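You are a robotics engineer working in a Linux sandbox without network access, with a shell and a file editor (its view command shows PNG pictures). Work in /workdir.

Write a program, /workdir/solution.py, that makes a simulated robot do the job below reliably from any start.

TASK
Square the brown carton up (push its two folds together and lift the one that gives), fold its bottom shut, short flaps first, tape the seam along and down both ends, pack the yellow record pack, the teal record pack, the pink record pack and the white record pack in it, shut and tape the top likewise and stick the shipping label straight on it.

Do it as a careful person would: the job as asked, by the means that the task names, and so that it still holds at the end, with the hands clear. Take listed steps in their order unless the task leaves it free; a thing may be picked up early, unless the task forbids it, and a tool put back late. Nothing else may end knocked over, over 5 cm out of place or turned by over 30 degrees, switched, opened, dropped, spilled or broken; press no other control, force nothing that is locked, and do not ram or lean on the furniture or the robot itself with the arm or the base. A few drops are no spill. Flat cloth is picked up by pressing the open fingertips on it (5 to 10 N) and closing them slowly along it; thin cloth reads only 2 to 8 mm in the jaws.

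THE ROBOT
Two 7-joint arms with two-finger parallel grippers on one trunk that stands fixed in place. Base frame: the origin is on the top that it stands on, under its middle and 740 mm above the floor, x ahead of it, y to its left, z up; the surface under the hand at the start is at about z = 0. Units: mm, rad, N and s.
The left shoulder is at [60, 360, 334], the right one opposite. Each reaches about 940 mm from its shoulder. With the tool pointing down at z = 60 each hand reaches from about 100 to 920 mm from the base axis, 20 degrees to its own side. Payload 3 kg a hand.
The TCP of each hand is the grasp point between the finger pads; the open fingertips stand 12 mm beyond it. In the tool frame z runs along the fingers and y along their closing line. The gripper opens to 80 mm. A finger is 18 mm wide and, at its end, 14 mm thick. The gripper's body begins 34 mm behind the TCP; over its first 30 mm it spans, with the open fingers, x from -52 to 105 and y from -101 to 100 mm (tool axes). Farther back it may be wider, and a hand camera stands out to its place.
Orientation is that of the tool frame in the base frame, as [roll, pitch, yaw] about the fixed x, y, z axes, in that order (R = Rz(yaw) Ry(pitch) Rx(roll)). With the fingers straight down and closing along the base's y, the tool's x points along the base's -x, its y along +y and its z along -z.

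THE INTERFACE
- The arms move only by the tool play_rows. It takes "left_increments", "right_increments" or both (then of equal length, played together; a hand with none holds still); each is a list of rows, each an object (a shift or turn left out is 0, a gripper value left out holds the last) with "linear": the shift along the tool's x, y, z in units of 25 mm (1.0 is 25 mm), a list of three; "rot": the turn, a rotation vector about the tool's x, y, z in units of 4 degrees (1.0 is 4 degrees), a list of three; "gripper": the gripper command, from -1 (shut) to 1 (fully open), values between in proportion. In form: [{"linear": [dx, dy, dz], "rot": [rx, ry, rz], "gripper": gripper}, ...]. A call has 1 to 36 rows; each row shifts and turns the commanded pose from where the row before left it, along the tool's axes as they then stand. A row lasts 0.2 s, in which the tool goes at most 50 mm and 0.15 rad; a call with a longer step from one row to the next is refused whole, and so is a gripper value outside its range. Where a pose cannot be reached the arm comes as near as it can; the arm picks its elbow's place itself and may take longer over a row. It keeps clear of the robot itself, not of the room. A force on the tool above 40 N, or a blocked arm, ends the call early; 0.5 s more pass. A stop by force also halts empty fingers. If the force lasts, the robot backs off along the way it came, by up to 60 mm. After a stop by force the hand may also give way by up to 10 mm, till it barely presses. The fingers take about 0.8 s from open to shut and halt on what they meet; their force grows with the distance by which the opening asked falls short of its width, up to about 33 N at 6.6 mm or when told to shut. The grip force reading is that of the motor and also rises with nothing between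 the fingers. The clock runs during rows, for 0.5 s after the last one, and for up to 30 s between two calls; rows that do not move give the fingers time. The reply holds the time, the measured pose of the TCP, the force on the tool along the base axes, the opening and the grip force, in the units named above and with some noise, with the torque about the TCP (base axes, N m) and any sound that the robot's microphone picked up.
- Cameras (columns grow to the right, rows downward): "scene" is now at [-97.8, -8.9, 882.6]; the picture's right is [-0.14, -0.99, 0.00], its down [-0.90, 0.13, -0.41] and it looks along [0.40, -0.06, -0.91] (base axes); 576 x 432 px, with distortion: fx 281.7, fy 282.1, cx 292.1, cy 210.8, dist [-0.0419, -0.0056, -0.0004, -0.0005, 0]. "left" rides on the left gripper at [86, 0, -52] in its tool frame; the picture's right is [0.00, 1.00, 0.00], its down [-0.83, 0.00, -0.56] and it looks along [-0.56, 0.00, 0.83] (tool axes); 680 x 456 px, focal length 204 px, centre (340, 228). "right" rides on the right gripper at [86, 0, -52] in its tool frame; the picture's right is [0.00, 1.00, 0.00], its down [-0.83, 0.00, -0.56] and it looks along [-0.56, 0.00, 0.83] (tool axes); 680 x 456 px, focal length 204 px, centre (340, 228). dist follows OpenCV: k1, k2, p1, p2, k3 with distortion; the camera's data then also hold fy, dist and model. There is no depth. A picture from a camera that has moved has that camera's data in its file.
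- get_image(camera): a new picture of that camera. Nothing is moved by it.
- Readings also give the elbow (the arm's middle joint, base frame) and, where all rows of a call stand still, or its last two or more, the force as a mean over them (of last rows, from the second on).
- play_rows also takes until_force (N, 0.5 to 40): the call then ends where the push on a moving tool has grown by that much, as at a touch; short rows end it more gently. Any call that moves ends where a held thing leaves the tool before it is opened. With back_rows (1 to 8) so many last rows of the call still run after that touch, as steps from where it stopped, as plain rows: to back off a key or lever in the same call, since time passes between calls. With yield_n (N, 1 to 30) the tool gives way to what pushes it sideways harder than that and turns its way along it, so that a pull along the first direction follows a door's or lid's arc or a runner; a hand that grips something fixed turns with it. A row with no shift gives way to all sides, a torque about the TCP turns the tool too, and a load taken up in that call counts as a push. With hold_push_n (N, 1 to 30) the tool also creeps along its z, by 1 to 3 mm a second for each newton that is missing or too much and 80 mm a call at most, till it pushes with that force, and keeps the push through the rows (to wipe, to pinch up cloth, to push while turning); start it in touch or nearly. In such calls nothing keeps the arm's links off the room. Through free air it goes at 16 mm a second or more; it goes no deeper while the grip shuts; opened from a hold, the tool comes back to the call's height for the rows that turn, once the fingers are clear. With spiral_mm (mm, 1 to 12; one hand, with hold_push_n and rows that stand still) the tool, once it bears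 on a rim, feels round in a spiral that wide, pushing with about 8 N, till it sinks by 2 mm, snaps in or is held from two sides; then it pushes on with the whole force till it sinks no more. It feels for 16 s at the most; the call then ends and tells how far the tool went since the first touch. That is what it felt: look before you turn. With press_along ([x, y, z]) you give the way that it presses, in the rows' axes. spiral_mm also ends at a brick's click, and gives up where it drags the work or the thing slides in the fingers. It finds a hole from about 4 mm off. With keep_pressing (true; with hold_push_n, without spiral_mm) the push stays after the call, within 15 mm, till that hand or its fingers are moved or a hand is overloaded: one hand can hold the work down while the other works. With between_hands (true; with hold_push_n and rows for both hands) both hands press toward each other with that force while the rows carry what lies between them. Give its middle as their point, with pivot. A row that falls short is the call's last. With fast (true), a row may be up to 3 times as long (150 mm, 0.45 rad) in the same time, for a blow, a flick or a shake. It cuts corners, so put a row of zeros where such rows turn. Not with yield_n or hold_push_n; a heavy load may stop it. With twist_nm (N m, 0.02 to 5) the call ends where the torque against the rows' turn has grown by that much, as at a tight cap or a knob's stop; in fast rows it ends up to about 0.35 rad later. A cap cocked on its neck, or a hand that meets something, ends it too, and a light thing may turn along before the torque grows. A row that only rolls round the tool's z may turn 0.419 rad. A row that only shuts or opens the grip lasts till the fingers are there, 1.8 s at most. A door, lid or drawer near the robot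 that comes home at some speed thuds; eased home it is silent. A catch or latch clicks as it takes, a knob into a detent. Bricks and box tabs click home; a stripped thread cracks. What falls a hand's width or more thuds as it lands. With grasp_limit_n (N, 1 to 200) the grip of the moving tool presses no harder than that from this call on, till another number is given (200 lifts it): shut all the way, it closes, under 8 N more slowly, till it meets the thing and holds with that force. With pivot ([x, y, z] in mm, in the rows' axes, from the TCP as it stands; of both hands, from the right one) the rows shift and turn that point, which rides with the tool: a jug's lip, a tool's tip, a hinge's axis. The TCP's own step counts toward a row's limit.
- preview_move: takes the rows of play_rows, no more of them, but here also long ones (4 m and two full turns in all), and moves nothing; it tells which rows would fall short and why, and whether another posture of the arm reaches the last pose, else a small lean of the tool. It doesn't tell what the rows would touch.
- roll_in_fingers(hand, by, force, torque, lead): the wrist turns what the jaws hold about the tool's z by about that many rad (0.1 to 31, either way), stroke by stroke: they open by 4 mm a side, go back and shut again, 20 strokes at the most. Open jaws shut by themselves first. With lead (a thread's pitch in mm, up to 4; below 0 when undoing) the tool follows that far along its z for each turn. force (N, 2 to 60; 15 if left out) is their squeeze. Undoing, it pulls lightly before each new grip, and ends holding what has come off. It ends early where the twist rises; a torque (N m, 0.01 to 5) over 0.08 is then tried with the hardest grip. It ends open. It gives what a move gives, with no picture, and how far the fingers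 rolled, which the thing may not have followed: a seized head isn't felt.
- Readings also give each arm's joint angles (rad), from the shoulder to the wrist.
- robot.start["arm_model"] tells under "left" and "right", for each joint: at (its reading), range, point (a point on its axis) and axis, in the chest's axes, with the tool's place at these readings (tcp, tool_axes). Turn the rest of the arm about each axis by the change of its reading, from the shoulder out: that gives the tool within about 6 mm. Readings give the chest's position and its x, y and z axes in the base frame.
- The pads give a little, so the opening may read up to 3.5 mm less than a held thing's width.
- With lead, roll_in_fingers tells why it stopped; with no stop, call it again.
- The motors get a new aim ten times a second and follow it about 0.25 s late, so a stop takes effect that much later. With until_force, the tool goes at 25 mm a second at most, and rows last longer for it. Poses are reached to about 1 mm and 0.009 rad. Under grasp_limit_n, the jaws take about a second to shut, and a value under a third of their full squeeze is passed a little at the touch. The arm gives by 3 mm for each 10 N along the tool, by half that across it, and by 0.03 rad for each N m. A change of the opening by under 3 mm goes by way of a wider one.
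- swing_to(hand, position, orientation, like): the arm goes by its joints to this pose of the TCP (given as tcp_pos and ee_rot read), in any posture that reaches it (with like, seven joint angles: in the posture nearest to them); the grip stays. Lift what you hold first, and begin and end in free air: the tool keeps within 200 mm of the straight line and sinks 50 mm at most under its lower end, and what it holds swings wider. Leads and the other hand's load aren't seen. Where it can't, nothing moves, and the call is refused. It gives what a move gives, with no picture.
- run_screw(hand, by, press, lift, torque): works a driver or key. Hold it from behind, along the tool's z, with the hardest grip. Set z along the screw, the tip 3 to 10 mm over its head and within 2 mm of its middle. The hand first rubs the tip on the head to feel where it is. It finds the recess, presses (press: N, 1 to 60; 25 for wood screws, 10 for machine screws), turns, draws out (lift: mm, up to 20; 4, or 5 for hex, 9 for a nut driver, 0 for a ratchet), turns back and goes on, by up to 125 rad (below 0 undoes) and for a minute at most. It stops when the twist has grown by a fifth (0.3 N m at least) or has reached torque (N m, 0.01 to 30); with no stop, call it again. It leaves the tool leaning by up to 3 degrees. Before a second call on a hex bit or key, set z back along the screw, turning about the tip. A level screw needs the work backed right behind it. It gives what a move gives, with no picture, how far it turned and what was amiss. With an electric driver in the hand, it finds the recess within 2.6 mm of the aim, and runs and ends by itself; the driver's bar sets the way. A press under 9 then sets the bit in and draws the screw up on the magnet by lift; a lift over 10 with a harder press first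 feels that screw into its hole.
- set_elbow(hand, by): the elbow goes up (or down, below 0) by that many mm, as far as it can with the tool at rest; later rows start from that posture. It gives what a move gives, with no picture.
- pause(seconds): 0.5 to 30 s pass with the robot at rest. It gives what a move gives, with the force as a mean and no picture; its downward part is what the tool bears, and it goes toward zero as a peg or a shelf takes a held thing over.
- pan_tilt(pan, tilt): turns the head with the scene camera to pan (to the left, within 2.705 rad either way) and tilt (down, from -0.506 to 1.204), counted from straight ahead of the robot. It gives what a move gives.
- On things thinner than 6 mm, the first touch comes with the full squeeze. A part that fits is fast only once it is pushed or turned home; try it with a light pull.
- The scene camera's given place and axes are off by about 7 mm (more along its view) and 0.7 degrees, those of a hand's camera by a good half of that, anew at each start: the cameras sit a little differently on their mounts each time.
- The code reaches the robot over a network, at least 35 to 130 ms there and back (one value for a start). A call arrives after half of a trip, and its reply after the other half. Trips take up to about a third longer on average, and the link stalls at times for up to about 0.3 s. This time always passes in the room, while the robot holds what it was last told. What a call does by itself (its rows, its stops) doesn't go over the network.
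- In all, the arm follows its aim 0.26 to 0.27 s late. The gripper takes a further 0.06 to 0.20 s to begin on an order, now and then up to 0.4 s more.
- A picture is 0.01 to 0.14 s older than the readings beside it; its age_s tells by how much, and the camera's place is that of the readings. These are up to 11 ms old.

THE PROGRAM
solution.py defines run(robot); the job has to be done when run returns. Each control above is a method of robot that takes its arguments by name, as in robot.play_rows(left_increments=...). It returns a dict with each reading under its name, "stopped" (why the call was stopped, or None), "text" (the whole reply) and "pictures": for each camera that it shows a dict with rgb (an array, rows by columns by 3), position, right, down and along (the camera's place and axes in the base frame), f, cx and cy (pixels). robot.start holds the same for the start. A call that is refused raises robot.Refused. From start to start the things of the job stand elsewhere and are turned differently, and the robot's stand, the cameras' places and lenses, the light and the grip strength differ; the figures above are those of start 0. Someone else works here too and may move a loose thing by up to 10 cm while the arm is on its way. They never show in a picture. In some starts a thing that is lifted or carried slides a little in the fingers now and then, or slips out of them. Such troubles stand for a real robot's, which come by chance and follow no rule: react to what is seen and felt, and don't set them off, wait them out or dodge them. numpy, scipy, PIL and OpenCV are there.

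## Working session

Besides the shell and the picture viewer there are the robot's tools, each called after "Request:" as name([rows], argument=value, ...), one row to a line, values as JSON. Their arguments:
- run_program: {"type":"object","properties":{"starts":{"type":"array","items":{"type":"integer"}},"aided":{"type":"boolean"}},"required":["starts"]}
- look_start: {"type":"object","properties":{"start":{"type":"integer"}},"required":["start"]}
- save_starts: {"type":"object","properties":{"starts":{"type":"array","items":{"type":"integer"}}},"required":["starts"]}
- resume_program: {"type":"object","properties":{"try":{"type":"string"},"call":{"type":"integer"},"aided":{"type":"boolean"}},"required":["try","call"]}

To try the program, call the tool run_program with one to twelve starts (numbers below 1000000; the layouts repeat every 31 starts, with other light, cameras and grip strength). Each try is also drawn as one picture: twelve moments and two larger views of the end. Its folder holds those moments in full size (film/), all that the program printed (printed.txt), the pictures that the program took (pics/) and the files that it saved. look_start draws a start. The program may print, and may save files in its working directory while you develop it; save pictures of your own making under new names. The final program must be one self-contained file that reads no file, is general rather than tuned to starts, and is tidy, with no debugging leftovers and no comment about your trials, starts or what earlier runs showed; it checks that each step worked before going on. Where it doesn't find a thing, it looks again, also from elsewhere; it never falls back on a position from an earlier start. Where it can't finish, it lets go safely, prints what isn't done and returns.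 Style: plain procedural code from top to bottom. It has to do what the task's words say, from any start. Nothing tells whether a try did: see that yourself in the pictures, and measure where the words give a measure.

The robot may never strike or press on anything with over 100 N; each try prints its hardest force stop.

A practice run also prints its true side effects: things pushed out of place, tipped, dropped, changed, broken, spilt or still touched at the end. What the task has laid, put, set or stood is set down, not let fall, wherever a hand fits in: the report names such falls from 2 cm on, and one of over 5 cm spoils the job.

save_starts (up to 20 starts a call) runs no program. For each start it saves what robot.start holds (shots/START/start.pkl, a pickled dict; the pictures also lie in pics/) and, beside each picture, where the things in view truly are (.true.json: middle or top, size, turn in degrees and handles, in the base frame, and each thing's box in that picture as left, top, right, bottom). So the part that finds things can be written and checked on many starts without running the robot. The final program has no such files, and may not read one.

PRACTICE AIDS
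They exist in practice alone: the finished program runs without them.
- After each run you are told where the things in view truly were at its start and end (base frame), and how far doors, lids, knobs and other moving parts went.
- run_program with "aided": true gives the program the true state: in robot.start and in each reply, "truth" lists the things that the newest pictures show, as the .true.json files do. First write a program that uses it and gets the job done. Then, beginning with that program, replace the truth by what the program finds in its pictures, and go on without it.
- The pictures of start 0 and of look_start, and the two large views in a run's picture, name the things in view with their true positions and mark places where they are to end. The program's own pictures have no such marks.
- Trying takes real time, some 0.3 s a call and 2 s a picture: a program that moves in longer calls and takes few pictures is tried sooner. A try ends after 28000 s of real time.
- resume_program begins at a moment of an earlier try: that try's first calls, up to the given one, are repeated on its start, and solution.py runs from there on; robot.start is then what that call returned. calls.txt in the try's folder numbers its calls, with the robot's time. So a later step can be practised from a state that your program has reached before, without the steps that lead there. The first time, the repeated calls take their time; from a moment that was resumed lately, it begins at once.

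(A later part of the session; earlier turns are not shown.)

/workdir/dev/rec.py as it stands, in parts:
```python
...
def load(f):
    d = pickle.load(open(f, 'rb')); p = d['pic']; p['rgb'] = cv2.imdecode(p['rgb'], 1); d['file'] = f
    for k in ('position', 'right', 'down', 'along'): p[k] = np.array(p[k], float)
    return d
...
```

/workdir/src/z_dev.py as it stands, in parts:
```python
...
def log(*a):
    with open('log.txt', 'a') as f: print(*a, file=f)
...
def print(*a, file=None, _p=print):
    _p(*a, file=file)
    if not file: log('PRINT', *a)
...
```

```bash
cd /workdir; sed -n 750,868p src/d_job.py; grep -n "#5[2-4][0-9] " runs/075_start131/log.txt | cut -c1-200
```

```text
def at_label(middle, free, back, up, slope=38):
    """The right hand's pose at the label's corner, the fingers pointing across the label and down by slope."""
    out = np.cross(Z, free)
    return middle + 47 * free + (33 + back) * out + (up - 3) * Z, frame(-out * cos(slope) - Z * sin(slope), -free)


def on_label(middle, free, along, across, up=0, lean=26):
    """The left hand's pose with the edge of its shut fingertips at this place on the label."""
    out = np.cross(Z, free)
    side = rot(Z, -35) @ -out
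    return touching(middle + along * free + across * out - 8 * side + up * Z, Z, leaning(side, lean, side))


def take_label():
    """Pinches the corner that sticks out of the feeder, and lifts the label off."""
    def way():
        middle, axes = PLACES['feeder']
        return [at_label(middle, axes[:, 0], *stage) for stage in ((50, 110), (30, 12), (0, 0), (0, 20), (0, 110))]

    face = np.array([(x, y, 0) for x in range(-50, 11, 5) for y in range(-30, 31, 5)])
    for _ in range(4):
        hop(R, way(), work=carton(2))
        if not stayed('feeder', R, SCENE):
            continue
        go(R, way()[1], grip=46, stride=30)
        if not see('feeder', look(R)):
            shift(R, 100 * Z)
            continue
        go(R, way()[1])
        settle(R)
        go(R, way()[2], stride=10, rest=1)
        go(R, way()[3], grip=0, stride=5, rest=2, retries=1)
        go(R, way()[4], stride=10, retries=1)
        middle, axes = PLACES['feeder']
        if share_of('slate', look(R), middle + face @ axes.T) > 0.5:
            LOAD[R] = np.array([(x, 0, 35, 40) for x in (20, 80)])
            return
    raise Trouble('the label does not come off the feeder')


def label_place():
    rim, u = STATE['rim']
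    return rim + 47 * np.cross(Z, u) + 2 * Z, u


def laying(off=0, askew=0):
    """The right hand's ways to lay the label on the far flap and to leave it there.

    They make up for a label that would lie so far off and askew.
    """
    (middle, free), back = label_place(), rot(Z, -askew)
    stages = dict(ready=[(0, -10, 110)], lay=[(0, -34, 64), (0, -17, 48), (0, -9, 27)], loose=[(0, -8, 32)],
                  peel=[(30, 12, 32), (50, 25, 45)], away=[(170, 40, 120)])
    return {name: [at_label(middle + along * free - back @ (off * (X + Y)), back @ free, out, up, 60)
                   for along, out, up in stages[name]] for name in stages}


def stroke(place, across, *alongs):
    """Sets the left fingertips down on the label, and draws them along it."""
    way = [on_label(*place, along, across) for along in alongs]
    go(L, moved(AIM[L], 9 * Z), moved(way[0], 9 * Z), moved(way[0], 5 * Z), stride=12, rest=1, retries=1)
    if not feel({L: -11 * Z}, 2, 0.6):
        raise Trouble('the label is not under the hand')
    for pose in way:
        slide(L, pose, 5, 7)


def lay_label():
    """Lays the label on the carton; the left hand pins it there while the right one comes off its glue."""
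    def pinning():
        stages = (-78, -25, 130, 6), (-78, -35, 50, 14), (-20, -27, 25), (-20, -27), (-46, -27), (-25, -18)
        return [on_label(*label_place(), *stage) for stage in stages]

    if share_of('white', look(SCENE), on_carton(range(-50, 51, 10), range(15, 80, 10), [2])) > 0.5:
        return LOAD.clear()
    ways = laying()
    hop_both(script([{L: pinning()[:2], R: ways['ready'] * 2}, {R: ways['lay']}, {L: pinning()[2:]},
                     {R: ways['peel'] + ways['away']}]), carton(2))
    see_upright(look(L, R, SCENE))
    ways = laying()
    play({L: pinning()[1:2], R: ways['ready']}, {L: 0}, stride=25, rest=2)
    go(R, *ways['lay'], stride=6, rest=2)
    seen, askew = see_label(look(L, R, SCENE), *label_place(), held=True)
    if abs(askew) > 3 or length(seen - label_place()[0]) > 7:
        ways = laying(seen - label_place()[0], askew)
        go(R, *ways['lay'], stride=6, rest=2)
    go(L, pinning()[2], stride=12)
    stroke(label_place(), -27, -20, -46)
    stroke(label_place(), -18, -25)
    LOAD.clear()
    go(R, *ways['loose'], grip=14, stride=6, rest=2, retries=1)
    go(R, *ways['peel'], stride=6, rest=2, retries=1)
    go(R, *ways['away'], stride=25, retries=1)
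    shift(L, 90 * Z)
    travel(R, ASIDE[R], carton(2))


def label_seen():
    """Where the label lies on the carton; it has to lie straight."""
    views = look(L, SCENE)
    see_upright(views)
    middle, askew = see_label(views, *label_place(), held=False)
    if abs(askew) > 8:
        print('The label lies askew by %.0f degrees.' % askew)
    return middle, rot(Z, askew) @ label_place()[1]


def wipe_label():
    """Wipes the whole label down."""
    hop(L, [on_label(*label_place(), *stage) for stage in ((-25, -18, 90), (-46, -27), (46, 27))], work=carton(2))
    go(L, grip=0)
    place = label_seen()
    for across in (-27, -9, 9, 27):
        stroke(place, across, 46, -46)
    go(L, moved(AIM[L], 20 * Z), on_label(*place, -25, -18, 90))
    label_seen()
    travel(L, ASIDE[L], carton(2))


342:#520 1026 attempt/lay_label r(374,-50,252) F(0,0,0) w14   
343:#521 1028 attempt/lay_label r(386,-172,328) F(0,0,0) w14   
344:#522 1030 attempt/lay_label l(303,75,313) F(-1,0,0) w0   
345:#531 1047 attempt/wipe_label l(304,74,315) F(0,0,0) w0   
346:    see#533 carton [272.  51.] -92 sh34 [-0.  0. -0. -0. 90. 90. 90.]
347:    see#533 label [320.  53.] -91 sh50 [ 1.  4.  1.  0. -0.  0.]
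348:#534 1051 attempt/wipe_label/stroke l(295,8,230) F(0,0,1) w0   
349:#535 1054 attempt/wipe_label/stroke/feel l(294,7,225) F(0,1,0) w0  touch 
350:#536 1055 attempt/wipe_label/stroke/slide l(294,7,225) F(0,1,5) w0   
351:#537 1059 attempt/wipe_label/stroke/slide l(297,82,225) F(0,0,1) w0  STOP stopped in row 14 (left hand): the arm was blocked (arm near the robot's body); the commanded pose is now the  
352:#538 1060 attempt/wipe_label/stroke/slide l(297,88,225) F(-1,2,2) w0  STOP stopped in row 3 (left hand): the arm was blocked (hand on something outside); the commanded pose is now the m 
353:#539 1060 attempt/wipe_label/stroke/slide l(297,88,225) F(0,0,1) w0  STOP stopped in row 1 (left hand): the arm was blocked (hand on something outside); the commanded pose is now the m 
354:#540 1062 attempt/wipe_label/stroke/slide l(297,98,225) F(0,-3,5) w0   
355:#541 1065 attempt/wipe_label/stroke l(312,7,228) F(1,1,0) w0   
356:#542 1067 attempt/wipe_label/stroke/feel l(312,7,225) F(0,1,0) w0  touch 
357:#543 1068 attempt/wipe_label/stroke/slide l(312,7,225) F(0,1,5) w0   
358:#544 1072 attempt/wipe_label/stroke/slide l(314,96,225) F(0,-3,5) w0   
359:#545 1075 attempt/wipe_label/stroke l(331,6,227) F(0,0,0) w0   
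360:#546 1077 attempt/wipe_label/stroke/feel l(330,6,225) F(0,0,1) w0  touch 
361:#547 1078 attempt/wipe_label/stroke/slide l(330,6,225) F(0,1,4) w0   
362:#548 1082 attempt/wipe_label/stroke/slide l(332,96,225) F(0,-3,5) w0   
363:#549 1084 attempt/wipe_label/stroke l(349,5,228) F(0,1,0) w0   
```

```bash
cd /workdir/dev; cat > /tmp/st.py <<'E'
import pickle,glob,numpy as np
A=[]
for f in glob.glob('/workdir/shots/*/start.pkl'):
    d=pickle.load(open(f,'rb')); A.append(d['left_tcp_pos']+d['right_tcp_pos']+d['left_ee_rot']+d['right_ee_rot'])
for f in glob.glob('/workdir/runs/0[67]*/rec_001.pkl'):
    d=pickle.load(open(f,'rb'))
    if 'aim' in d and 'left' in d['aim'] and 'survey' in d.get('tag',''): A.append([*d['aim']['left'][0],*d['aim']['right'][0]]+[3.14,0,3.14]*2)
A=np.array(A); print(len(A)); print(np.abs(A).min(0).round(2),np.abs(A).max(0).round(2)); print(np.sort(A[:,[0,3]].ravel())[-12:].round())
E
python3 /tmp/st.py
```

```text
101
[439.8   32.4  316.4  386.5  125.7  317.5    3.14   0.     3.14   3.14
   0.     3.14] [595.6  374.5  424.2  595.4  470.3  425.3    3.14   0.     3.14   3.14
   0.     3.14]
[580. 582. 582. 585. 585. 587. 590. 590. 594. 594. 595. 596.]
```

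```bash
cd /workdir; sed -n 93,170p src/d_job.py; sed -n 520,560p src/d_job.py; grep -B9 -A14 "^PRINT" runs/075_start138/log.txt | cut -c1-200
```

```text
def take_pack(name, plan, work=()):
    """Grips a pack and gives the rest of its way.  plan(centre, axes) is that way, from above the pack on."""
    def ways():
        centre, axes = PLACES[name]
        return [plan(centre, axes), plan(centre, rot(Z, 180) @ axes)]

    for _ in range(5):
        k = hop(R, *ways(), work=work)
        if not stayed(name, R):
            continue
        go(R, moved(ways()[k][1], 40 * Z), grip=48, rest=1)
        if see(name, look(R)):
            way = ways()[k]
            go(R, moved(way[1], 32 * Z), way[1], stride=16)
            if grasp(name, 24, 37):
                LOAD[R] = PACK_BALLS
                return way[2:]
            go(R, grip=48)
        shift(R, 70 * Z)
    raise Trouble('the %s pack cannot be gripped' % name)


def stand_pack(name, centre, grip):
    """Sets the pack, which hangs a little above that place, down on the table."""
    axes = frame(Z, AIM[R][1][:, 0])
    go(R, holding(centre + 12 * Z, axes, see_held(name, grip)), stride=10)
    if not feel({R: -20 * Z}, 4):
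        raise Trouble('the %s pack does not meet the table' % name)
    let_go((centre, axes), 44)
    shift(R, 70 * Z)
    see(name, look(R))


def free_spot(name):
    """A place on the right of the table where a pack can stand out of the way."""
    shaft = np.array([(u, 0, up) for u in range(-80, 81, 20) for up in range(30, 280, 30)])
    grid = np.array([(x, y, 0) for x in range(-130, -600, -4) for y in range(30, 400, 5)])
    spots = STATE['table'] + grid
    taken = dict(THINGS, handy=moved_box(BOUNDS['gun'], handy_place()),
                 hand=moved_box(box((-110, -17, 0), (240, 220, 30)), handy_place()))
    del taken[name]
    for yaw in (90, 0, 60, 120, 30, 150):
        axes = rot(Z, yaw)
        free = (grid[:, 1] >= 30 + 50 * sin(yaw)) & (length((spots - SHOULDER[R])[:, :2]) > 360)
        for thing, block in taken.items():
            gaps = gap(spots[free, None] + shaft @ axes.T, 16, block).min(1)
            free[free] = gaps > (27 if thing in (*PACKS, 'leaflet') else 15)
        if free.any():
            return spots[free][np.argmax(spots[free] @ vec(1, -1.5, 0))] + 92 * Z, yaw
    raise Trouble('there is no free place for the %s pack' % name)


def park(name):
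    """Stands a pack aside, because the carton needs its place."""
    passing = vec(400, -120, 400), frame(-Z, rot(Z, -120) @ X)

    def plan(centre, axes):
        axes = frame(Z, axes[:, 0] * np.sign(axes[:, 0] @ (SHOULDER[R] - centre)))
        return [holding(centre + by, axes, PARK_GRIP)
                for by in (110 * Z, 0, 20 * Z, vec(max(290 - centre[0], 0), 0, 220))] + [passing]

    def cost(way):
        return strain(R, trace(R, joints(R), [AIM[R]] + way))[0]

    spot, yaw = free_spot(name)
    go(R, *take_pack(name, plan))
    spin = (yaw - azimuth(passing[1][:, 0])) % 180
    halfway = vec(min(430, corner()[0]), -480, 425)
    ways = [[(p, rot(Z, share * angle) @ passing[1])
             for p, share in ((halfway, 0.5), (spot + 330 * Z, 1), (spot + 110 * Z, 1))]
            for angle in (spin - 180, spin)]
    if min(map(cost, ways)) > 0.2:
        command('set_elbow', hand=R, by=400)
    go(R, *min(ways, key=cost))
    stand_pack(name, spot, PARK_GRIP)


# ---------------------------------------------------------------- squaring the carton up
# ---------------------------------------------------------------- packing

PACK_GRIP = vec(-6, 0, 85), rot(Y, -5) @ frame(-Z, X)
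SLOTS = ((71, 8), (36, 6.5), (-71, -8), (-17.5, 0))  # how far beyond the middle each pack stands, and its lean


def into_slot(slot, lean, grip=PACK_GRIP):
    """The way down into the carton; the pack leans so that a finger fits between it and the wall."""
    rim, u = STATE['rim']
    axes = rot(u, lean) @ frame(Z, u)
    centre = vec(*rim[:2], 8 + 16 * abs(sin(lean))) - 4 * u + 92 * axes[:, 2]
    return [holding(centre + (slot - inward * np.sign(lean)) * np.cross(Z, u) + up * Z, axes, grip)
            for up, inward in ((315, 12), (30, 12), (13, 0))]


def stow(name, slot, lean):
    """Stands a pack in the carton."""
    def plan(centre, axes):
        spin = wrapped(azimuth(STATE['rim'][1]) - azimuth(axes[:, 0]) - 75) + 75
        stages = [(centre + up * Z, 0) for up in (100, 0, 245)]
        stages += [(vec(min(430, corner()[0]), -450, 357), spin / 3), (vec(380, -200, 407), spin * 2 / 3)]
        return [holding(p, rot(Z, angle) @ axes, PACK_GRIP) for p, angle in stages] + into_slot(slot, lean)

    go(R, *take_pack(name, plan, carton(92, 350))[:3])
    see_upright(look(SCENE))
    go(R, into_slot(slot, lean)[0])
    go(R, *into_slot(slot, lean, see_held(name, PACK_GRIP)), stride=18)
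    if not feel({R: -21 * Z}, 4):
        raise Trouble('the %s pack does not meet the bottom of the carton' % name)
    let_go(PLACES[name], 39)
    del THINGS[name], PLACES[name]
    shift(R, 22 * (Z - AIM[R][1][:, 2]), stride=8, retries=1)
    shift(R, 110 * Z)


def check_pack(name, slot):
    views = look(R, SCENE)
    see_upright(views)
    top = on_carton(range(-80, 81, 10), slot + np.arange(-30, 31, 5), [-18])
    if max(share_of(name, [view], top) for view in views) < 0.15:
        raise Unseen('the %s pack does not show in the carton' % name)
#368 735 attempt/stow.white/take_pack r(520,-752,178) F(0,0,0) w48   
#369 736 attempt/stow.white/take_pack/grasp r(520,-752,178) F(0,0,0) w32   
#370 742 attempt/stow.white r(382,-198,494) F(0,0,-6) w32   
    see#371 carton [308.  53.] -89 sh33 [  0.   1.   1.  -0.   0. -73. -70.]
#372 744 attempt/stow.white r(291,63,501) F(0,1,-5) w32   
    see#373 white [291.  63.] -89 sh20 [-0. 10.  0.]
    see#373 white [291.  64.] -89 sh24 [ 0. -7.  8.]
#374 749 attempt/stow.white r(291,66,208) F(0,0,-5) w32   
#375 752 attempt/stow.white/feel r(290,64,189) F(0,0,-5) w32   
PRINT Trouble in packing the white pack: the white pack does not meet the bottom of the carton
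#376 757 attempt/retreat r(288,63,502) F(1,0,-6) w32   
#377 760 attempt/retreat l(131,952,373) F(0,0,0) w0   
#382 769 attempt/retreat r(520,-754,206) F(0,-1,-5) w32   
    see#383 white [ 520. -754.] 90 sh29 [-0.  2.  0.]
    see#383 white [ 520. -754.] 90 sh28 [-0.  1.  1.]
#384 770 attempt/retreat/stand_pack r(518,-753,190) F(0,0,-4) w32   
#385 773 attempt/retreat/stand_pack/feel r(519,-752,177) F(0,-1,-6) w32  touch 
#386 775 attempt/retreat/stand_pack/let_go r(519,-753,177) F(0,0,-1) w43   
#387 776 attempt/retreat/stand_pack r(516,-753,249) F(0,0,0) w43   
    see#388 white [ 519. -747.] 90 sh40 [ 0. -1.  0.]
    see#392 carton [308.  53.] -89 sh31 [  0.  -0.  -0.  -0.  -0. -73. -70.]
    see#392 carton [305.  49.] -90 sh14 [ -2.  -3.  -1.   0.  53. -71. -67.]
    see#395 white [ 518. -747.] 90 sh40 [-1.  0.  0.]
#396 789 attempt/stow.white/take_pack r(519,-752,219) F(-1,0,1) w48   
```

```bash
cd /workdir; grep -B16 -A26 "^PRINT" runs/075_start146/log.txt | cut -c1-170
```

```text
    see#180 carton [301.  47.] -87 sh33 [-0.  0. -0.  1. 86. -3. 47.]
#181 352 attempt/shut.brace l(188,-6,380) F(0,0,0) w80 r(419,-38,285) F(0,0,0) w0   
#182 359 attempt/shut.fold_near l(271,-3,313) F(-3,0,9) w80 bB=42 fB=90 lB=90  
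#183 361 attempt/shut.rise l(224,-4,416) F(0,0,0) w80 r(435,-38,285) F(0,0,0) w0 fB=48  
#184 364 attempt/shut.change l(237,44,413) F(0,0,0) w80 r(434,-37,345) F(0,0,0) w0   
    see#187 carton [306.  50.] -87 sh33 [ 5.  3. -0.  0. 87. 50. 43.]
#188 371 attempt/shut.again r(344,-47,313) F(0,1,4) w0 bB=90  
    see#191 carton [302.  49.] -88 sh32 [-4. -1. -1. -0. 90. 49. 91.]
#192 378 attempt/shut.press l(300,60,314) F(-1,-1,6) w80 fB=90 fT=0  
#193 380 attempt/shut.away r(370,-121,384) F(0,0,0) w0   
#194 381 attempt/shut.away/bear_down l(301,60,314) F(-1,-1,7) w80   
#195 383 attempt/shut.away/bear_down l(300,60,314) F(0,-1,11) w80   
#196 384 attempt/shut.away/bear_down l(300,60,314) F(0,-1,11) w80   
#197 386 attempt/shut.away/bear_down l(301,60,314) F(-1,-2,6) w80   
#198 387 attempt/shut.away/bear_down l(300,60,314) F(1,2,11) w80   
#199 388 attempt/shut.away/bear_down l(300,60,314) F(-1,-1,9) w80   
PRINT Trouble in shutting and taping the bottom: the carton is not where the hand should press on it
#200 390 attempt/retreat r(384,-151,444) F(0,1,0) w0   
#201 393 attempt/retreat l(290,49,387) F(0,0,0) w80 bB=52 fB=52  
    see#209 carton [306.  51.] -94 sh43 [ 4.  1. -5.  0. 90. 90. 90.]
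    share#209 orange 0.00
    see#210 carton [305.  51.] -94 sh50 [-1. -0.  0. -0. 87. 50. 50.]
    see#219 carton [306.  51.] -94 sh35 [ 1.  0.  0.  0. 87. 52. 52.]
#220 420 attempt/shut.change l(243,55,414) F(0,0,0) w80 r(427,-49,344) F(0,0,0) w0   
    see#223 carton [306.  52.] -94 sh34 [-0.  1.  0.  0. 87. 52. 53.]
#224 427 attempt/shut.again r(332,-49,313) F(0,1,5) w0 bB=90  
    see#227 carton [305.  52.] -94 sh35 [-2.  0. -0.  0. 90. 52. 91.]
#228 434 attempt/shut.press l(304,64,314) F(1,-1,6) w80 fB=90  
#229 437 attempt/shut.away r(355,-122,383) F(0,0,0) w0   
#230 438 attempt/shut.away/bear_down l(305,64,314) F(0,3,9) w80   
#231 look box(308,54,291 y-96)
    see#233 carton [309.  52.] -96 sh35 [ 5.  1. -3.  0. 90. 90. 90.]
#238 449 attempt/tape/take_gun r(124,-644,91) F(0,0,0) w50   
    see#239 gun [ 160. -617.] 14 sh62 [-0. -0. -0.]
#240 450 attempt/tape/take_gun r(123,-642,72) F(0,0,1) w50   
#241 451 attempt/tape/take_gun/settle r(124,-644,70) F(-1,1,0) w50   
#242 452 attempt/tape/take_gun r(124,-644,36) F(2,1,3) w50   
#243 453 attempt/tape/take_gun/grasp r(124,-644,36) F(1,1,2) w22   
#244 455 attempt/tape/take_gun r(124,-643,136) F(-1,0,-5) w22   
#253 478 attempt/tape r(335,220,423) F(0,0,-5) w22   
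    see#254 gun [336. 219.] 81 sh38 [-0. -1. -0.]
    see#254 gun [335. 219.] 59 sh39 [-0. -0. -1.]
#255 479 attempt/tape r(333,207,423) F(0,0,-5) w22   
```

```bash
cd /workdir; cat src/c_see.py
```

```text
# ---------------------------------------------------------------- pictures
# A colour is (brightness, red against green, green against blue) in logarithms, counted from the table's colour.

CAMERAS = (L, R, SCENE)
BLURS = (0.6, 1.2, 2.4, 4.8, 9.6)
COLOURS = dict(  # each with how much it may differ
    table=((0.1, 0, 0), (0.8, 0.07, 0.08)), card=((-0.4, 0.09, 0.08), (0.9, 0.08, 0.11)),
    yellow=((-0.1, 0.06, 0.6), (0.8, 0.12, 0.36)), teal=((-0.4, -0.6, -0.18), (0.9, 0.42, 0.2)),
    pink=((0, 0.28, -0.24), (0.8, 0.2, 0.16)), white=((0.3, -0.1, -0.18), (0.7, 0.1, 0.14)),
    black=((-1.3, -0.03, -0.08), (0.7, 0.25, 0.3)), slate=((-0.9, -0.14, -0.27), (0.7, 0.13, 0.17)),
    red=((-0.3, 0.75, -0.17), (0.9, 0.35, 0.2)), orange=((-0.3, 0.27, 0.45), (0.8, 0.15, 0.25)))
MOUNTS = dict(error=np.zeros(18),  # for each camera, the shift and the turn (rad) by which its data are off
              spread=np.diag(np.kron((0.55, 0.55, 1), (5, 5, 9, 0.009, 0.009, 0.009)) ** 2))


def colours(rgb):
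    red, green, blue = np.moveaxis(np.log(rgb + np.float32(8)), -1, 0)
    return np.stack([(red + green + blue) / 3, red - green, green - blue], -1)


def columns(view):
    return 6 * CAMERAS.index(view['camera']) + np.arange(6)


def mount(view, errors):
    """Sets the camera's place and axes, allowing for the errors of its mount."""
    given, error = np.column_stack([view['right'], view['down'], view['along']]), errors[columns(view)]
    view.update(eye=view['position'] + given @ error[:3], axes=given @ Rotation.from_rotvec(error[3:]).as_matrix())


def bulge(view, squared):
    k1, k2 = view.get('dist', (0, 0))[:2]
    return 1 + (k1 + k2 * np.minimum(squared, 3)) * np.minimum(squared, 3)


def pixels(view, points):
    """Rows and columns in which the points show; those outside the picture come to lie on its border."""
    v = (points - view['eye']) @ view['axes']
    x, y = (v[..., k] / np.maximum(v[..., 2], 1e-3) for k in (0, 1))
    scale, (high, wide) = bulge(view, x * x + y * y), view['rgb'].shape[:2]
    return (np.clip(view['cy'] + view.get('fy', view['f']) * scale * y, 0, high - 1).astype(int),
            np.clip(view['cx'] + view['f'] * scale * x, 0, wide - 1).astype(int))


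def rays(view, row, column):
    x, y = (column + 0.5 - view['cx']) / view['f'], (row + 0.5 - view['cy']) / view.get('fy', view['f'])
    scale = np.ones_like(x)
    for _ in range(4):
        scale = bulge(view, (x * x + y * y) / scale ** 2)
    return unit(np.stack([x, y, scale], -1)) @ view['axes'].T


def first_hit(eye, directions, blocks):
    """How far rays go before they meet one of the boxes."""
    nearest = np.full(directions.shape[:-1], np.inf)
    for block in blocks:
        inward = np.linalg.inv(block['axes']).T
        pace = 1 / (directions @ inward + 1e-9)
        middle, half = (block['centre'] - eye) @ inward * pace, block['half'] * np.abs(pace)
        enter, leave = (middle - half).max(-1), (middle + half).min(-1)
        nearest = np.where((enter < leave) & (enter > 0), np.minimum(nearest, enter), nearest)
    return nearest


def shown(view, points, blur=0):
    """The colours at the points, blurred over about so many mm."""
    level = np.searchsorted(BLURS[:-1], 0.7 * blur * view['f'] / length(points - view['eye']))
    return view['colours'][(level, *pixels(view, points))] - STATE[view['camera'], 'table colour']


def in_sight(view, points):
    row, column = pixels(view, points)
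    return view['free'][row // 4, column // 4] > length(points - view['eye']) - 10


def prepared(camera, picture):
    """A picture with its colours, and with how far each ray goes before the robot hides the rest."""
    view = dict(picture, camera=camera)
    mount(view, MOUNTS['error'])
    view['colours'] = np.array([colours(cv2.GaussianBlur(np.float32(view['rgb']), None, blur)) for blur in BLURS])
    view['rays'] = rays(view, *np.mgrid[1.5:view['rgb'].shape[0]:4, 1.5:view['rgb'].shape[1]:4])
    free = first_hit(view['eye'], view['rays'], FIXED[1:3])
    for hand in (L, R):
        foot = box(SHOULDER[hand] * Y + vec(-40, 0, 15), (220, 190, 30))
        palm = moved_box(box((0, 0, -70), (44, 206, 78)), measured(hand))
        free = np.minimum(free, first_hit(view['eye'], view['rays'], [foot, palm]))
        body = BODY.copy()
        body[:AT_PALM, 2] -= np.sign(body[:AT_PALM, 2]) * (40 - width(hand) / 2)
        for centre, radius in zip(*balls(hand, joints(hand), body)):
            ahead = view['rays'] @ (centre - view['eye'])
            hit = (ahead > 0) & (length(centre - view['eye']) ** 2 - ahead ** 2 < (1.2 * radius + 3) ** 2)
            free[hit] = np.minimum(free[hit], ahead[hit] - radius)
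    view['free'] = view['past robot'] = np.pad(free[1:-1, 1:-1], 1)
    if (camera, 'table colour') not in STATE:
        table = np.array([(x, y, 0) for x in range(0, 600, 15) for y in range(-750, 400, 15)])
        STATE[camera, 'table colour'] = np.median(view['colours'][1][pixels(view, table[in_sight(view, table)])], 0)
    return view


def look(*cameras):
    return [prepared(camera, STATE['robot'].get_image(camera=camera)['pictures'][camera]) for camera in cameras]


def likeness(seen, colour):
    usual, leeway = np.moveaxis(colour, -2, 0)
    return 1 / (1 + length((seen - usual) / leeway) ** 4 / 2)


def contrast(a, b):
    return length((a - b) / vec(0.3, 0.06, 0.08))


def mount_rows(view, points, normals):
    """How the places at which the points are seen move along the normals with the errors of the mounts."""
    result = np.zeros((len(points), 18))
    result[:, columns(view)] = np.hstack([normals @ view['axes'], np.cross(points - view['eye'], normals) @ view['axes']])
    return result


def dark_patch(view, point):
    """The ray to the middle of the dark patch that shows near the point, and the patch's size."""
    top, left = np.subtract(pixels(view, point), 65)
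    _, seen, _, blurred, _ = view['colours'][:, top:top + 130, left:left + 130].sum(-1)
    row, column = np.add(np.unravel_index(blurred[45:85, 45:85].argmin(), (40, 40)), 45)
    dark = cv2.morphologyEx(np.uint8(seen < blurred[row, column] + 0.75), cv2.MORPH_OPEN, np.ones((9, 9)))
    _, patches, stats, centres = cv2.connectedComponentsWithStats(dark)
    return rays(view, *centres[patches[row, column], ::-1] + (top, left)), stats[patches[row, column], -1]


def see_fingers(view):
    """Measures how a hand camera sits, if it shows the dark pads of the open fingers clearly."""
    p, axes = measured(view['camera'])
    pads = [p + axes @ vec(0, side * 45.4, 2.5) for side in (1, -1)]
    directions, sizes = zip(*(dark_patch(view, pad) for pad in pads))
    if max(sizes) > min(1.2 * min(sizes), 3200):
        return
    for pad, ray in zip(pads, directions):
        normals = frame(ray, axes[:, 1]).T[:2]
        slopes, spread = mount_rows(view, np.array([pad, pad]), normals), MOUNTS['spread']
        gain = spread @ slopes.T @ np.linalg.inv(slopes @ spread @ slopes.T + 0.2 * np.eye(2))
        MOUNTS['error'] = MOUNTS['error'] + gain @ (normals @ (pad - view['eye']) - slopes @ MOUNTS['error'])
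        MOUNTS['spread'] = spread - gain @ slopes @ spread


# ---------------------------------------------------------------- fitting shapes to pictures
# A shape is a list of parts (edges, box or None).  An edge is a point, its direction, the normals of the face
# in front of it and of the face behind it, and the colour of the face in front.

@lru_cache(None)
def box_edges(colour, size):
    edges, sides = [], np.vstack([np.eye(3), -np.eye(3)])
    for front, back in ((front, back) for front in sides for back in sides if front @ back == 0):
        along = np.cross(back, front)
        shares = np.linspace(-1, 1, 2 * round(abs(along @ size) / (4 + max(size) / 25)) + 1)[1::2]
        edges += [((front + back + share * along) * size / 2, along, front, back, *COLOURS[colour]) for share in shares]
    return np.array(edges)


def solid(colour, centre, size, axes=np.eye(3)):
    return placed(box_edges(colour, size), (vec(*centre), axes)), box(centre, size, axes)


def sheet(colour, centre, size, axes=np.eye(3)):
    edges = box_edges(colour, (*size, 0))
    return placed(edges[edges[:, 2, 2] > 0] * vec(1, 1, 1, 0, 1, 1)[:, None], (vec(*centre), axes)), None


def disc(colour, centre, normal, radius, count):
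    spokes = rot(normal, np.arange(count) * 360 / count) @ frame(normal, X)[:, 0]
    return np.array([(centre + radius * out, np.cross(out, normal), normal, 0 * Z, *COLOURS[colour])
                     for out in spokes]), None


def placed(edges, pose):
    result = np.broadcast_to(edges, pose[0].shape[:-1] + edges.shape).copy()
    result[..., :4, :] = edges[:, :4] @ pose[1].swapaxes(-1, -2)[..., None, :, :]
    result[..., 0, :] += pose[0][..., None, :]
    return result


def outline(view, edges):
    """Which of the edges are in sight and on an outline, and for these the way outward as the camera sees it."""
    v = unit(edges[..., 0, :] - view['eye'])
    along, front, back = np.einsum('...kj,...j->k...', edges[..., 1:4, :], v)
    chosen = (np.abs(along) < 0.94) & (front < -0.08) & (back >= -0.08)
    chosen[chosen] = in_sight(view, edges[..., 0, :][chosen])
    return chosen, unit(np.cross(edges[..., 1, :][chosen], v[chosen]))


def response(inside, outside, colour):
    """From 0 to 1, how much two colours side by side look like the edge of a face of that colour."""
    step = contrast(inside, outside) ** 2
    return likeness(inside, colour) * step / (1 + step)


def rough_scores(edges, poses, views, leeway):
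    """For each pose, how well the pictures show the edges within about leeway mm."""
    total, count = 0, len(edges) * len(views) / 12
    edges = placed(edges, poses)
    for view in views:
        chosen, out = outline(view, edges)
        points, colour = edges[..., 0, :][chosen], edges[..., 4:, :][chosen]
        inside, outside = (shown(view, points + side * leeway * out, leeway / 3) for side in (-1, 1))
        total += np.bincount(np.nonzero(chosen)[0], response(inside, outside, colour), len(edges)).astype(float)
        count += chosen.sum(1)
    return total / count


def matches(view, edges, blocks, reach):
    """The edges that should show, the ways outward, how far out each does show, and how clearly."""
    chosen, out = outline(view, edges)
    v = edges[chosen, 0] - view['eye']
    behind = first_hit(view['eye'], unit(v + 2 * out), blocks) - length(v)
    clear = behind > np.where(edges[chosen, 3].any(1), 15, -15)
    chosen, out, v = np.flatnonzero(chosen)[clear], out[clear], v[clear]
    pitch = np.maximum(max(reach / 8, 0.5), 0.6 * length(v) / view['f'])[:, None]
    across = edges[chosen, :1] + (np.arange(-13.5, 14) * pitch)[..., None] * out[:, None]
    seen = shown(view, across, 0.7 * pitch)
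    inside = sum(share * seen[:, 4 - k:23 - k] for k, share in enumerate((0.25, 0.25, 0.2, 0.2, 0.1)))
    outside = sum(share * seen[:, 5 + k:24 + k] for k, share in enumerate((0.25, 0.25, 0.2, 0.2, 0.1)))
    step = contrast(inside, outside)
    clarity = response(inside, outside, edges[chosen, None, 4:])[:, 1:-1]
    clarity *= (step[:, 1:-1] >= step[:, :-2]) & (step[:, 1:-1] >= step[:, 2:]) & in_sight(view, across[:, 5:22])
    clarity /= 1 + (np.arange(-8, 9) / 8) ** 2
    return chosen, out, (clarity.argmax(1) - 8) * pitch[:, 0], clarity.max(1), pitch[:, 0]


def fit(shape, posed, values, spreads, views, leeway):
    """Adjusts the values (two shifts, a turn and the shape's own) and the mounts till the edges lie where they show."""
    def edges_at(values):
        return placed(np.vstack([edges for edges, _ in shape(*values[3:])]), posed(values[:3]))

    count = len(values)
    start = now = np.hstack([values, MOUNTS['error']])
    known = np.linalg.inv(block_diag(np.diag(np.square(spreads)), MOUNTS['spread']))
    for reach in leeway * vec(1.8, 1.2, 0.8, 0.5, 0.4):
        pose, edges = posed(now[:3]), edges_at(now[:count])
        blocks = [moved_box(block, pose) for _, block in shape(*now[3:count]) if block]
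        changes = np.stack([edges_at(now[:count] + step)[:, 0] - edges[:, 0] for step in np.eye(count)], -1)
        found = []
        for view in views:
            mount(view, now[count:])
            chosen, out, *rest = matches(view, edges, blocks, reach)
            found.append((np.hstack([(out[:, None] @ changes[chosen])[:, 0], -mount_rows(view, edges[chosen, 0], out)]), *rest))
        slopes, offsets, clarity, pitch = map(np.concatenate, zip(*found))
        change = 0 * now
        for tolerance in (5, 3, 2, 1.5):
            agreed = clarity / (1 + ((offsets - slopes @ change) / pitch / tolerance) ** 4)
            weighted = slopes.T * agreed / (3 + 6 * pitch ** 2)
            spread = np.linalg.inv(known + weighted @ slopes)
            change = spread @ (weighted @ offsets + known @ (start - now))
        now = now + change
    return dict(pose=posed(now[:3]), values=now[:count], share=agreed.sum() / (len(agreed) + 15 * len(views)),
                mounts=dict(error=now[count:], spread=spread[count:, count:]))


def moved_box(block, pose):
    return dict(centre=pose[0] + pose[1] @ block['centre'], half=block['half'], axes=pose[1] @ block['axes'])


def locate(name, shape, views, pose, reach=(120, 120, 36), leeway=12, own=(), plane=np.eye(3), spreads=None):
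    """Finds a shape that has shifted and turned in a plane, within reach of the pose.

    own holds (value, spread) for each of the shape's arguments.
    """
    def posed(values):
        return pose[0] + values[..., :2] @ plane.T[:2], rot(plane[:, 2], values[..., 2]) @ pose[1]

    others = [block for thing, block in THINGS.items() if thing != name]
    for view in views:
        mount(view, MOUNTS['error'])
        view['free'] = np.minimum(view['past robot'], first_hit(view['eye'], view['rays'], others))
    expected, doubts = np.reshape(own, (-1, 2)).T
    edges = np.random.default_rng(0).permutation(np.vstack([edges for edges, _ in shape(*expected)]))
    pitch = vec(1, 1, 60 / length(np.cross(edges[:, 0], plane[:, 2] @ pose[1])).max()) * 1.2 * leeway
    grid = np.stack(np.meshgrid(*(np.arange(-k, k + 1) for k in np.round(reach / pitch))), -1).reshape(-1, 3)
    for block in others:
        grid = grid[gap(posed(grid * pitch)[0], 10, block) > 0]
    for count in (40, 120, 400):
        few = edges[:max(count, 300000 // len(grid))]
        parts = np.array_split(grid, len(grid) * len(few) // 30000 + 1)
        scores = np.hstack([rough_scores(few, posed(part * pitch), views, leeway) for part in parts])
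        grid = grid[np.argsort(-scores)[:len(grid) // 10 + 100]]
    tried = [0 * Z]
    for candidate in grid:
        if len(tried) < 4 and np.abs(candidate - tried).max(1).min() > (len(tried) > 1):
            tried.append(candidate)
    fits = [fit(shape, posed, np.hstack([candidate * pitch, expected]), (*(spreads or 2 * pitch), *doubts), views, leeway)
            for candidate in tried]
    for found in fits:
        found['stayed'] = steps(pose, found['pose'], 25, 0.17) == 1
    return max(fits, key=lambda found: found['share'] * (1 + 0.08 * (found is fits[0]) + 0.2 * found['stayed']))


# ---------------------------------------------------------------- the shapes of the things

def pack_shape(colour):
    records = [disc('black', 16 * out + 14 * Z, out, 72, 20) for out in (Y, -Y)]
    return [solid(colour, 0 * Z, (184, 32, 184)), sheet('white', 92 * Z, (68, 24))] + records


def gun_side(out):
    roll, roller = vec(36.3, 10, 0) + 24.5 * out, vec(141.5, -50.4, 0) + 25 * out
    return [disc('orange', roll, out, 53.7, 48), disc('red', roll, out, 36.3, 20), disc('black', roller, out, 12, 12)]


SHAPES = dict(
    leaflet=[solid('white', (0, 0, 135), (420, 3, 300), rot(X, -30))],
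    gun=[solid('red', (-88, -17, 0), (128, 20.5, 26))] + gun_side(Z) + gun_side(-Z),
    carton=[solid('card', 6 * Z, (388, 388, 12))],
    yellow=pack_shape('yellow'), teal=pack_shape('teal'), pink=pack_shape('pink'),
    feeder=[solid('slate', (-29, 0, -38), (106, 114, 73)), sheet('white', 0 * Z, (114, 76))],
    white=pack_shape('white'))
BOUNDS = dict({name: shape[0][1] for name, shape in SHAPES.items() if name != 'carton'},
              feeder=box((-26, 0, -38), (118, 120, 74)), gun=box(0 * Z, (306, 126, 30)))
LIES = dict(  # the origin's height, the heading give or take so much, and the share of the edges that has to show
    leaflet=(0, -90, 50, 0.4), gun=(29, 0, 80, 0.3), carton=(0, -90, 40, 0.15), feeder=(75, 180, 80, 0.3),
    **{name: (92, -90, 90, 0.24) for name in PACKS})


def label_shape(lift, pitch, roll):
    edges, _ = sheet('white', lift * Z, (114, 76), rot(Y, -pitch) @ rot(X, roll))
    return [(edges[edges[:, 0, 0] + edges[:, 0, 1] < 35], None)]  # the corner by which it is held is left out


def lying_shape(skew):
    axes = np.column_stack([X, Y, rot(Y, skew) @ Z])
    return [solid('card', (0, 0, 93.5 * cos(skew)), (215, 388, 184), axes)]


def upright_shape(height, skew, short, near, far):
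    """The carton with its upper flaps at these angles; the origin lies in the middle of its rim."""
    u, v = rot(Z, skew / 2) @ X, rot(Z, -skew / 2) @ Y
    parts = [solid('card', (0, 0, -height / 2), (215, 184, height - 2), np.column_stack([u, v, Z]))]
    for side, angle in ((1, far), (-1, near)):
        for hinge, along, wide, bend in ((side * 91.5 * v, side * u, 210, angle),
                                         (side * 107 * u - 4 * Z, -side * v, 174, short)):
            axes = frame(Z, along) @ rot(X, bend)
            parts.append(solid('card', hinge + 45 * axes[:, 2], (wide, 4, 90), axes))
    return parts


# ---------------------------------------------------------------- finding the things

def accept(name, found, least=0.17):
    """The pose of a fit, if enough of its edges show.  A clear fit also tells more about the cameras' mounts."""
    if found['share'] < least:
        raise Unseen('the %s is not seen' % name)
    if found['share'] > 0.3:
        MOUNTS.update(found['mounts'])
        MOUNTS['spread'] += np.diag(np.tile(np.repeat((0.1, 0.0003), 3), 3) ** 2)
    return found['pose']


def note(name, pose):
    PLACES[name] = pose
    if name in BOUNDS:
        THINGS[name] = moved_box(BOUNDS[name], pose)


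def see(name, views, anywhere=False):
    """Finds a thing near its last place or anywhere on the table, and tells whether it has stayed in place."""
    height, heading, turn, least = LIES[name]
    if not anywhere:
        poses, reach = [PLACES[name]], (120, 120, 30)
    elif name == 'gun' and name in PLACES:
        poses, reach = [(vec(300, -180, height), rot(X, side)) for side in (0, 180)], (320, 660, 180)
    else:
        poses, reach = [(vec(300, -180, height), rot(Z, heading))], (320, 620, turn)
    found = max((locate(name, lambda: SHAPES[name], views, pose, reach, leeway=12 if height else 17) for pose in poses),
                key=lambda found: found['share'])
    note(name, accept(name, found, least + 0.04 * anywhere))
    return found['stayed']


def see_table(views):
    found = locate('table', lambda: [sheet('table', 0 * Z, (700, 1300))], views, (vec(300, -180, 0), np.eye(3)),
                   reach=(200, 300, 0), leeway=14)
    middle, _ = accept('table', found, 0.1)
    STATE['table'] = middle + vec(350, -650, 0)  # its far right corner
    THINGS['wall'] = box(middle + vec(400, 0, 300), (100, 3000, 1500))


def see_lying(views):
    """Finds the squared carton on its side, and tells whether it has stayed in place."""
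    centre, u = STATE['lying']
    found = locate('carton', lying_shape, views, (centre - 94 * Z, frame(Z, u)), leeway=14, own=[(8, 6)])
    middle, axes = accept('carton', found)
    if abs(found['values'][3]) > 22:
        raise Trouble('the carton has not stayed square')
    STATE['lying'] = middle + 94 * Z, axes[:, 0]
    return found['stayed']


def see_upright(views, other_flaps=()):
    """Finds the upright carton, whose flaps may also stand in other ways, and tells whether it has stayed in place."""
    def located(flaps):
        skew = (0, 7) if flaps[0] < 80 and not top_up(rim) else (0, 1)
        return locate('carton', lambda *own: upright_shape(rim[2], *own), views, (rim, frame(Z, u)),
                      own=[skew] + [(angle, 2 if angle > 80 else 7) for angle in flaps])

    rim, u = STATE['rim']
    fits = {flaps: located(flaps) for flaps in {STATE['flaps'], *other_flaps}}
    flaps = max(fits, key=lambda flaps: fits[flaps]['share'])
    middle, axes = accept('carton', fits[flaps])
    STATE.update(rim=(middle, axes[:, 0]), flaps=flaps)
    return fits[flaps]['stayed']


def see_held(name, grip):
    """The right hand's pose in the frame of the thing that it holds, which may have slid between the fingers.

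    Little shows of a pack, so it counts as turned only where that fits the picture clearly better.
    """
    (p, axes), back, views = measured(R), (-grip[0], np.eye(3)), look(R)
    shape = [(placed(edges, back), block and moved_box(block, back)) for edges, block in SHAPES[name]]
    along, margin = (1, 0.08) if name in PACKS else (12, 0)
    slid, swung = (locate(name, lambda: shape, views, (p, axes @ grip[1].T), vec(along, 12, turn), leeway=5,
                          plane=axes @ rot(X, 90), spreads=(along / 4, 3, turn / 3)) for turn in (1, 18))
    origin, turned = (swung if swung['share'] > slid['share'] + margin else slid)['pose']
    return grip[0] + (p - origin) @ turned, turned.T @ axes


def see_label(views, middle, free, held):
    """The middle of the label, which lies about level near that place, and the angle by which it is turned."""
    found = locate('label', label_shape, views, (middle, frame(Z, free)), reach=(45, 45, 35), leeway=9,
                   own=[(4, 4), (0, 4), (7, 5)] if held else [(0, 0.1)] * 3)
    seen, axes = accept('label', found)
    return seen, wrapped(azimuth(axes[:, 0]) - azimuth(free))


def share_of(colour, views, points):
    """The share of the points in sight that show this colour."""
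    seen = np.vstack([shown(view, points[in_sight(view, points)], 2) for view in views])
    like, card = (likeness(seen, np.array(COLOURS[name])) for name in (colour, 'card'))
    return np.sum(like > np.maximum(card, 0.3)) / max(len(seen), 1)
```

```bash
cd /workdir; cat > /tmp/h.py <<'E'
import re,glob,numpy as np
rows=[]
for f in sorted(glob.glob('/workdir/runs/0[67][057]_*/log.txt')):
    if '065' in f or '060' in f: continue
    L=open(f).read().split('\n')
    for a,b in zip(L,L[1:]):
        m=[re.match(r'\s+see#(\d+) (yellow|teal|pink|white|gun) .* sh(\d+) \[(.*)\]',x) for x in (a,b)]
        if all(m) and m[0][1]==m[1][1] and m[0][2]==m[1][2]:
            v=[np.array(x[4].split(),float) for x in m]
            if abs(v[0][0])>40 or abs(v[0][1])>40: continue
            rows.append((f.split('/')[-2],m[0][1],m[0][2],int(m[0][3]),v[0],int(m[1][3]),v[1]))
P=[r for r in rows if r[2]!='gun']; print(len(P))
for n in ('yellow','teal','pink','white'):
    Q=[r for r in P if r[2]==n]; print(n,len(Q),np.percentile([r[3] for r in Q],[0,10,50,90]),np.percentile([r[4][1] for r in Q],[0,5,50,95,100]))
for r in P:
    if abs(r[4][1])>3 or r[5]>r[3]+7: print(*r)
for r in rows:
    if r[2]=='gun' and (np.abs(r[6]).max()>2): print(*r)
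E
python3 /tmp/h.py
```

```text
270
yellow 67 [26.  36.6 45.  54. ] [-1. -1.  1.  2.  9.]
teal 67 [30.  40.6 51.  59. ] [-2.  0.  1.  2.  3.]
pink 67 [29.  41.  50.  60.4] [-1.  -0.7  1.   1.   2. ]
white 69 [15.  20.8 26.  30. ] [-8.  -0.6  1.   2.  10. ]
067_start85 21 white 23 [-0.  4. -2.] 22 [-0.  1.  0.]
070_start100 293 yellow 42 [-0.  9.  0.] 43 [-0. 12. -2.]
070_start61 344 white 19 [-0. -8.  2.] 19 [-0.  6.  1.]
075_start138 373 white 20 [-0. 10.  0.] 24 [ 0. -7.  8.]
067_start80 195 gun 48 [-2.  4.  2.] 46 [-0.  2.  3.]
067_start80 219 gun 42 [-3.  5.  0.] 49 [-0.  1.  3.]
070_start106 227 gun 33 [ 4. -5. -0.] 43 [ 1. -1. -4.]
070_start113 253 gun 37 [-3.  4.  2.] 40 [0. 0. 5.]
070_start59 416 gun 39 [ 3. -4. -0.] 46 [ 1. -0. -4.]
070_start59 441 gun 43 [ 4. -2. -2.] 47 [ 1. -0. -4.]
070_start74 223 gun 43 [ 1. -0. -2.] 48 [ 0.  0. -3.]
075_start137 538 gun 12 [ 12. -12.  -2.] 37 [ -0.   4. -24.]
075_start143 571 gun 43 [ 0. -1. -0.] 48 [-0. -0. -3.]
075_start144 183 gun 38 [ 0. -3. -0.] 50 [ 0. -1. -4.]
075_start144 576 gun 18 [ 0. -0.  0.] 41 [  6.   5. -17.]
```

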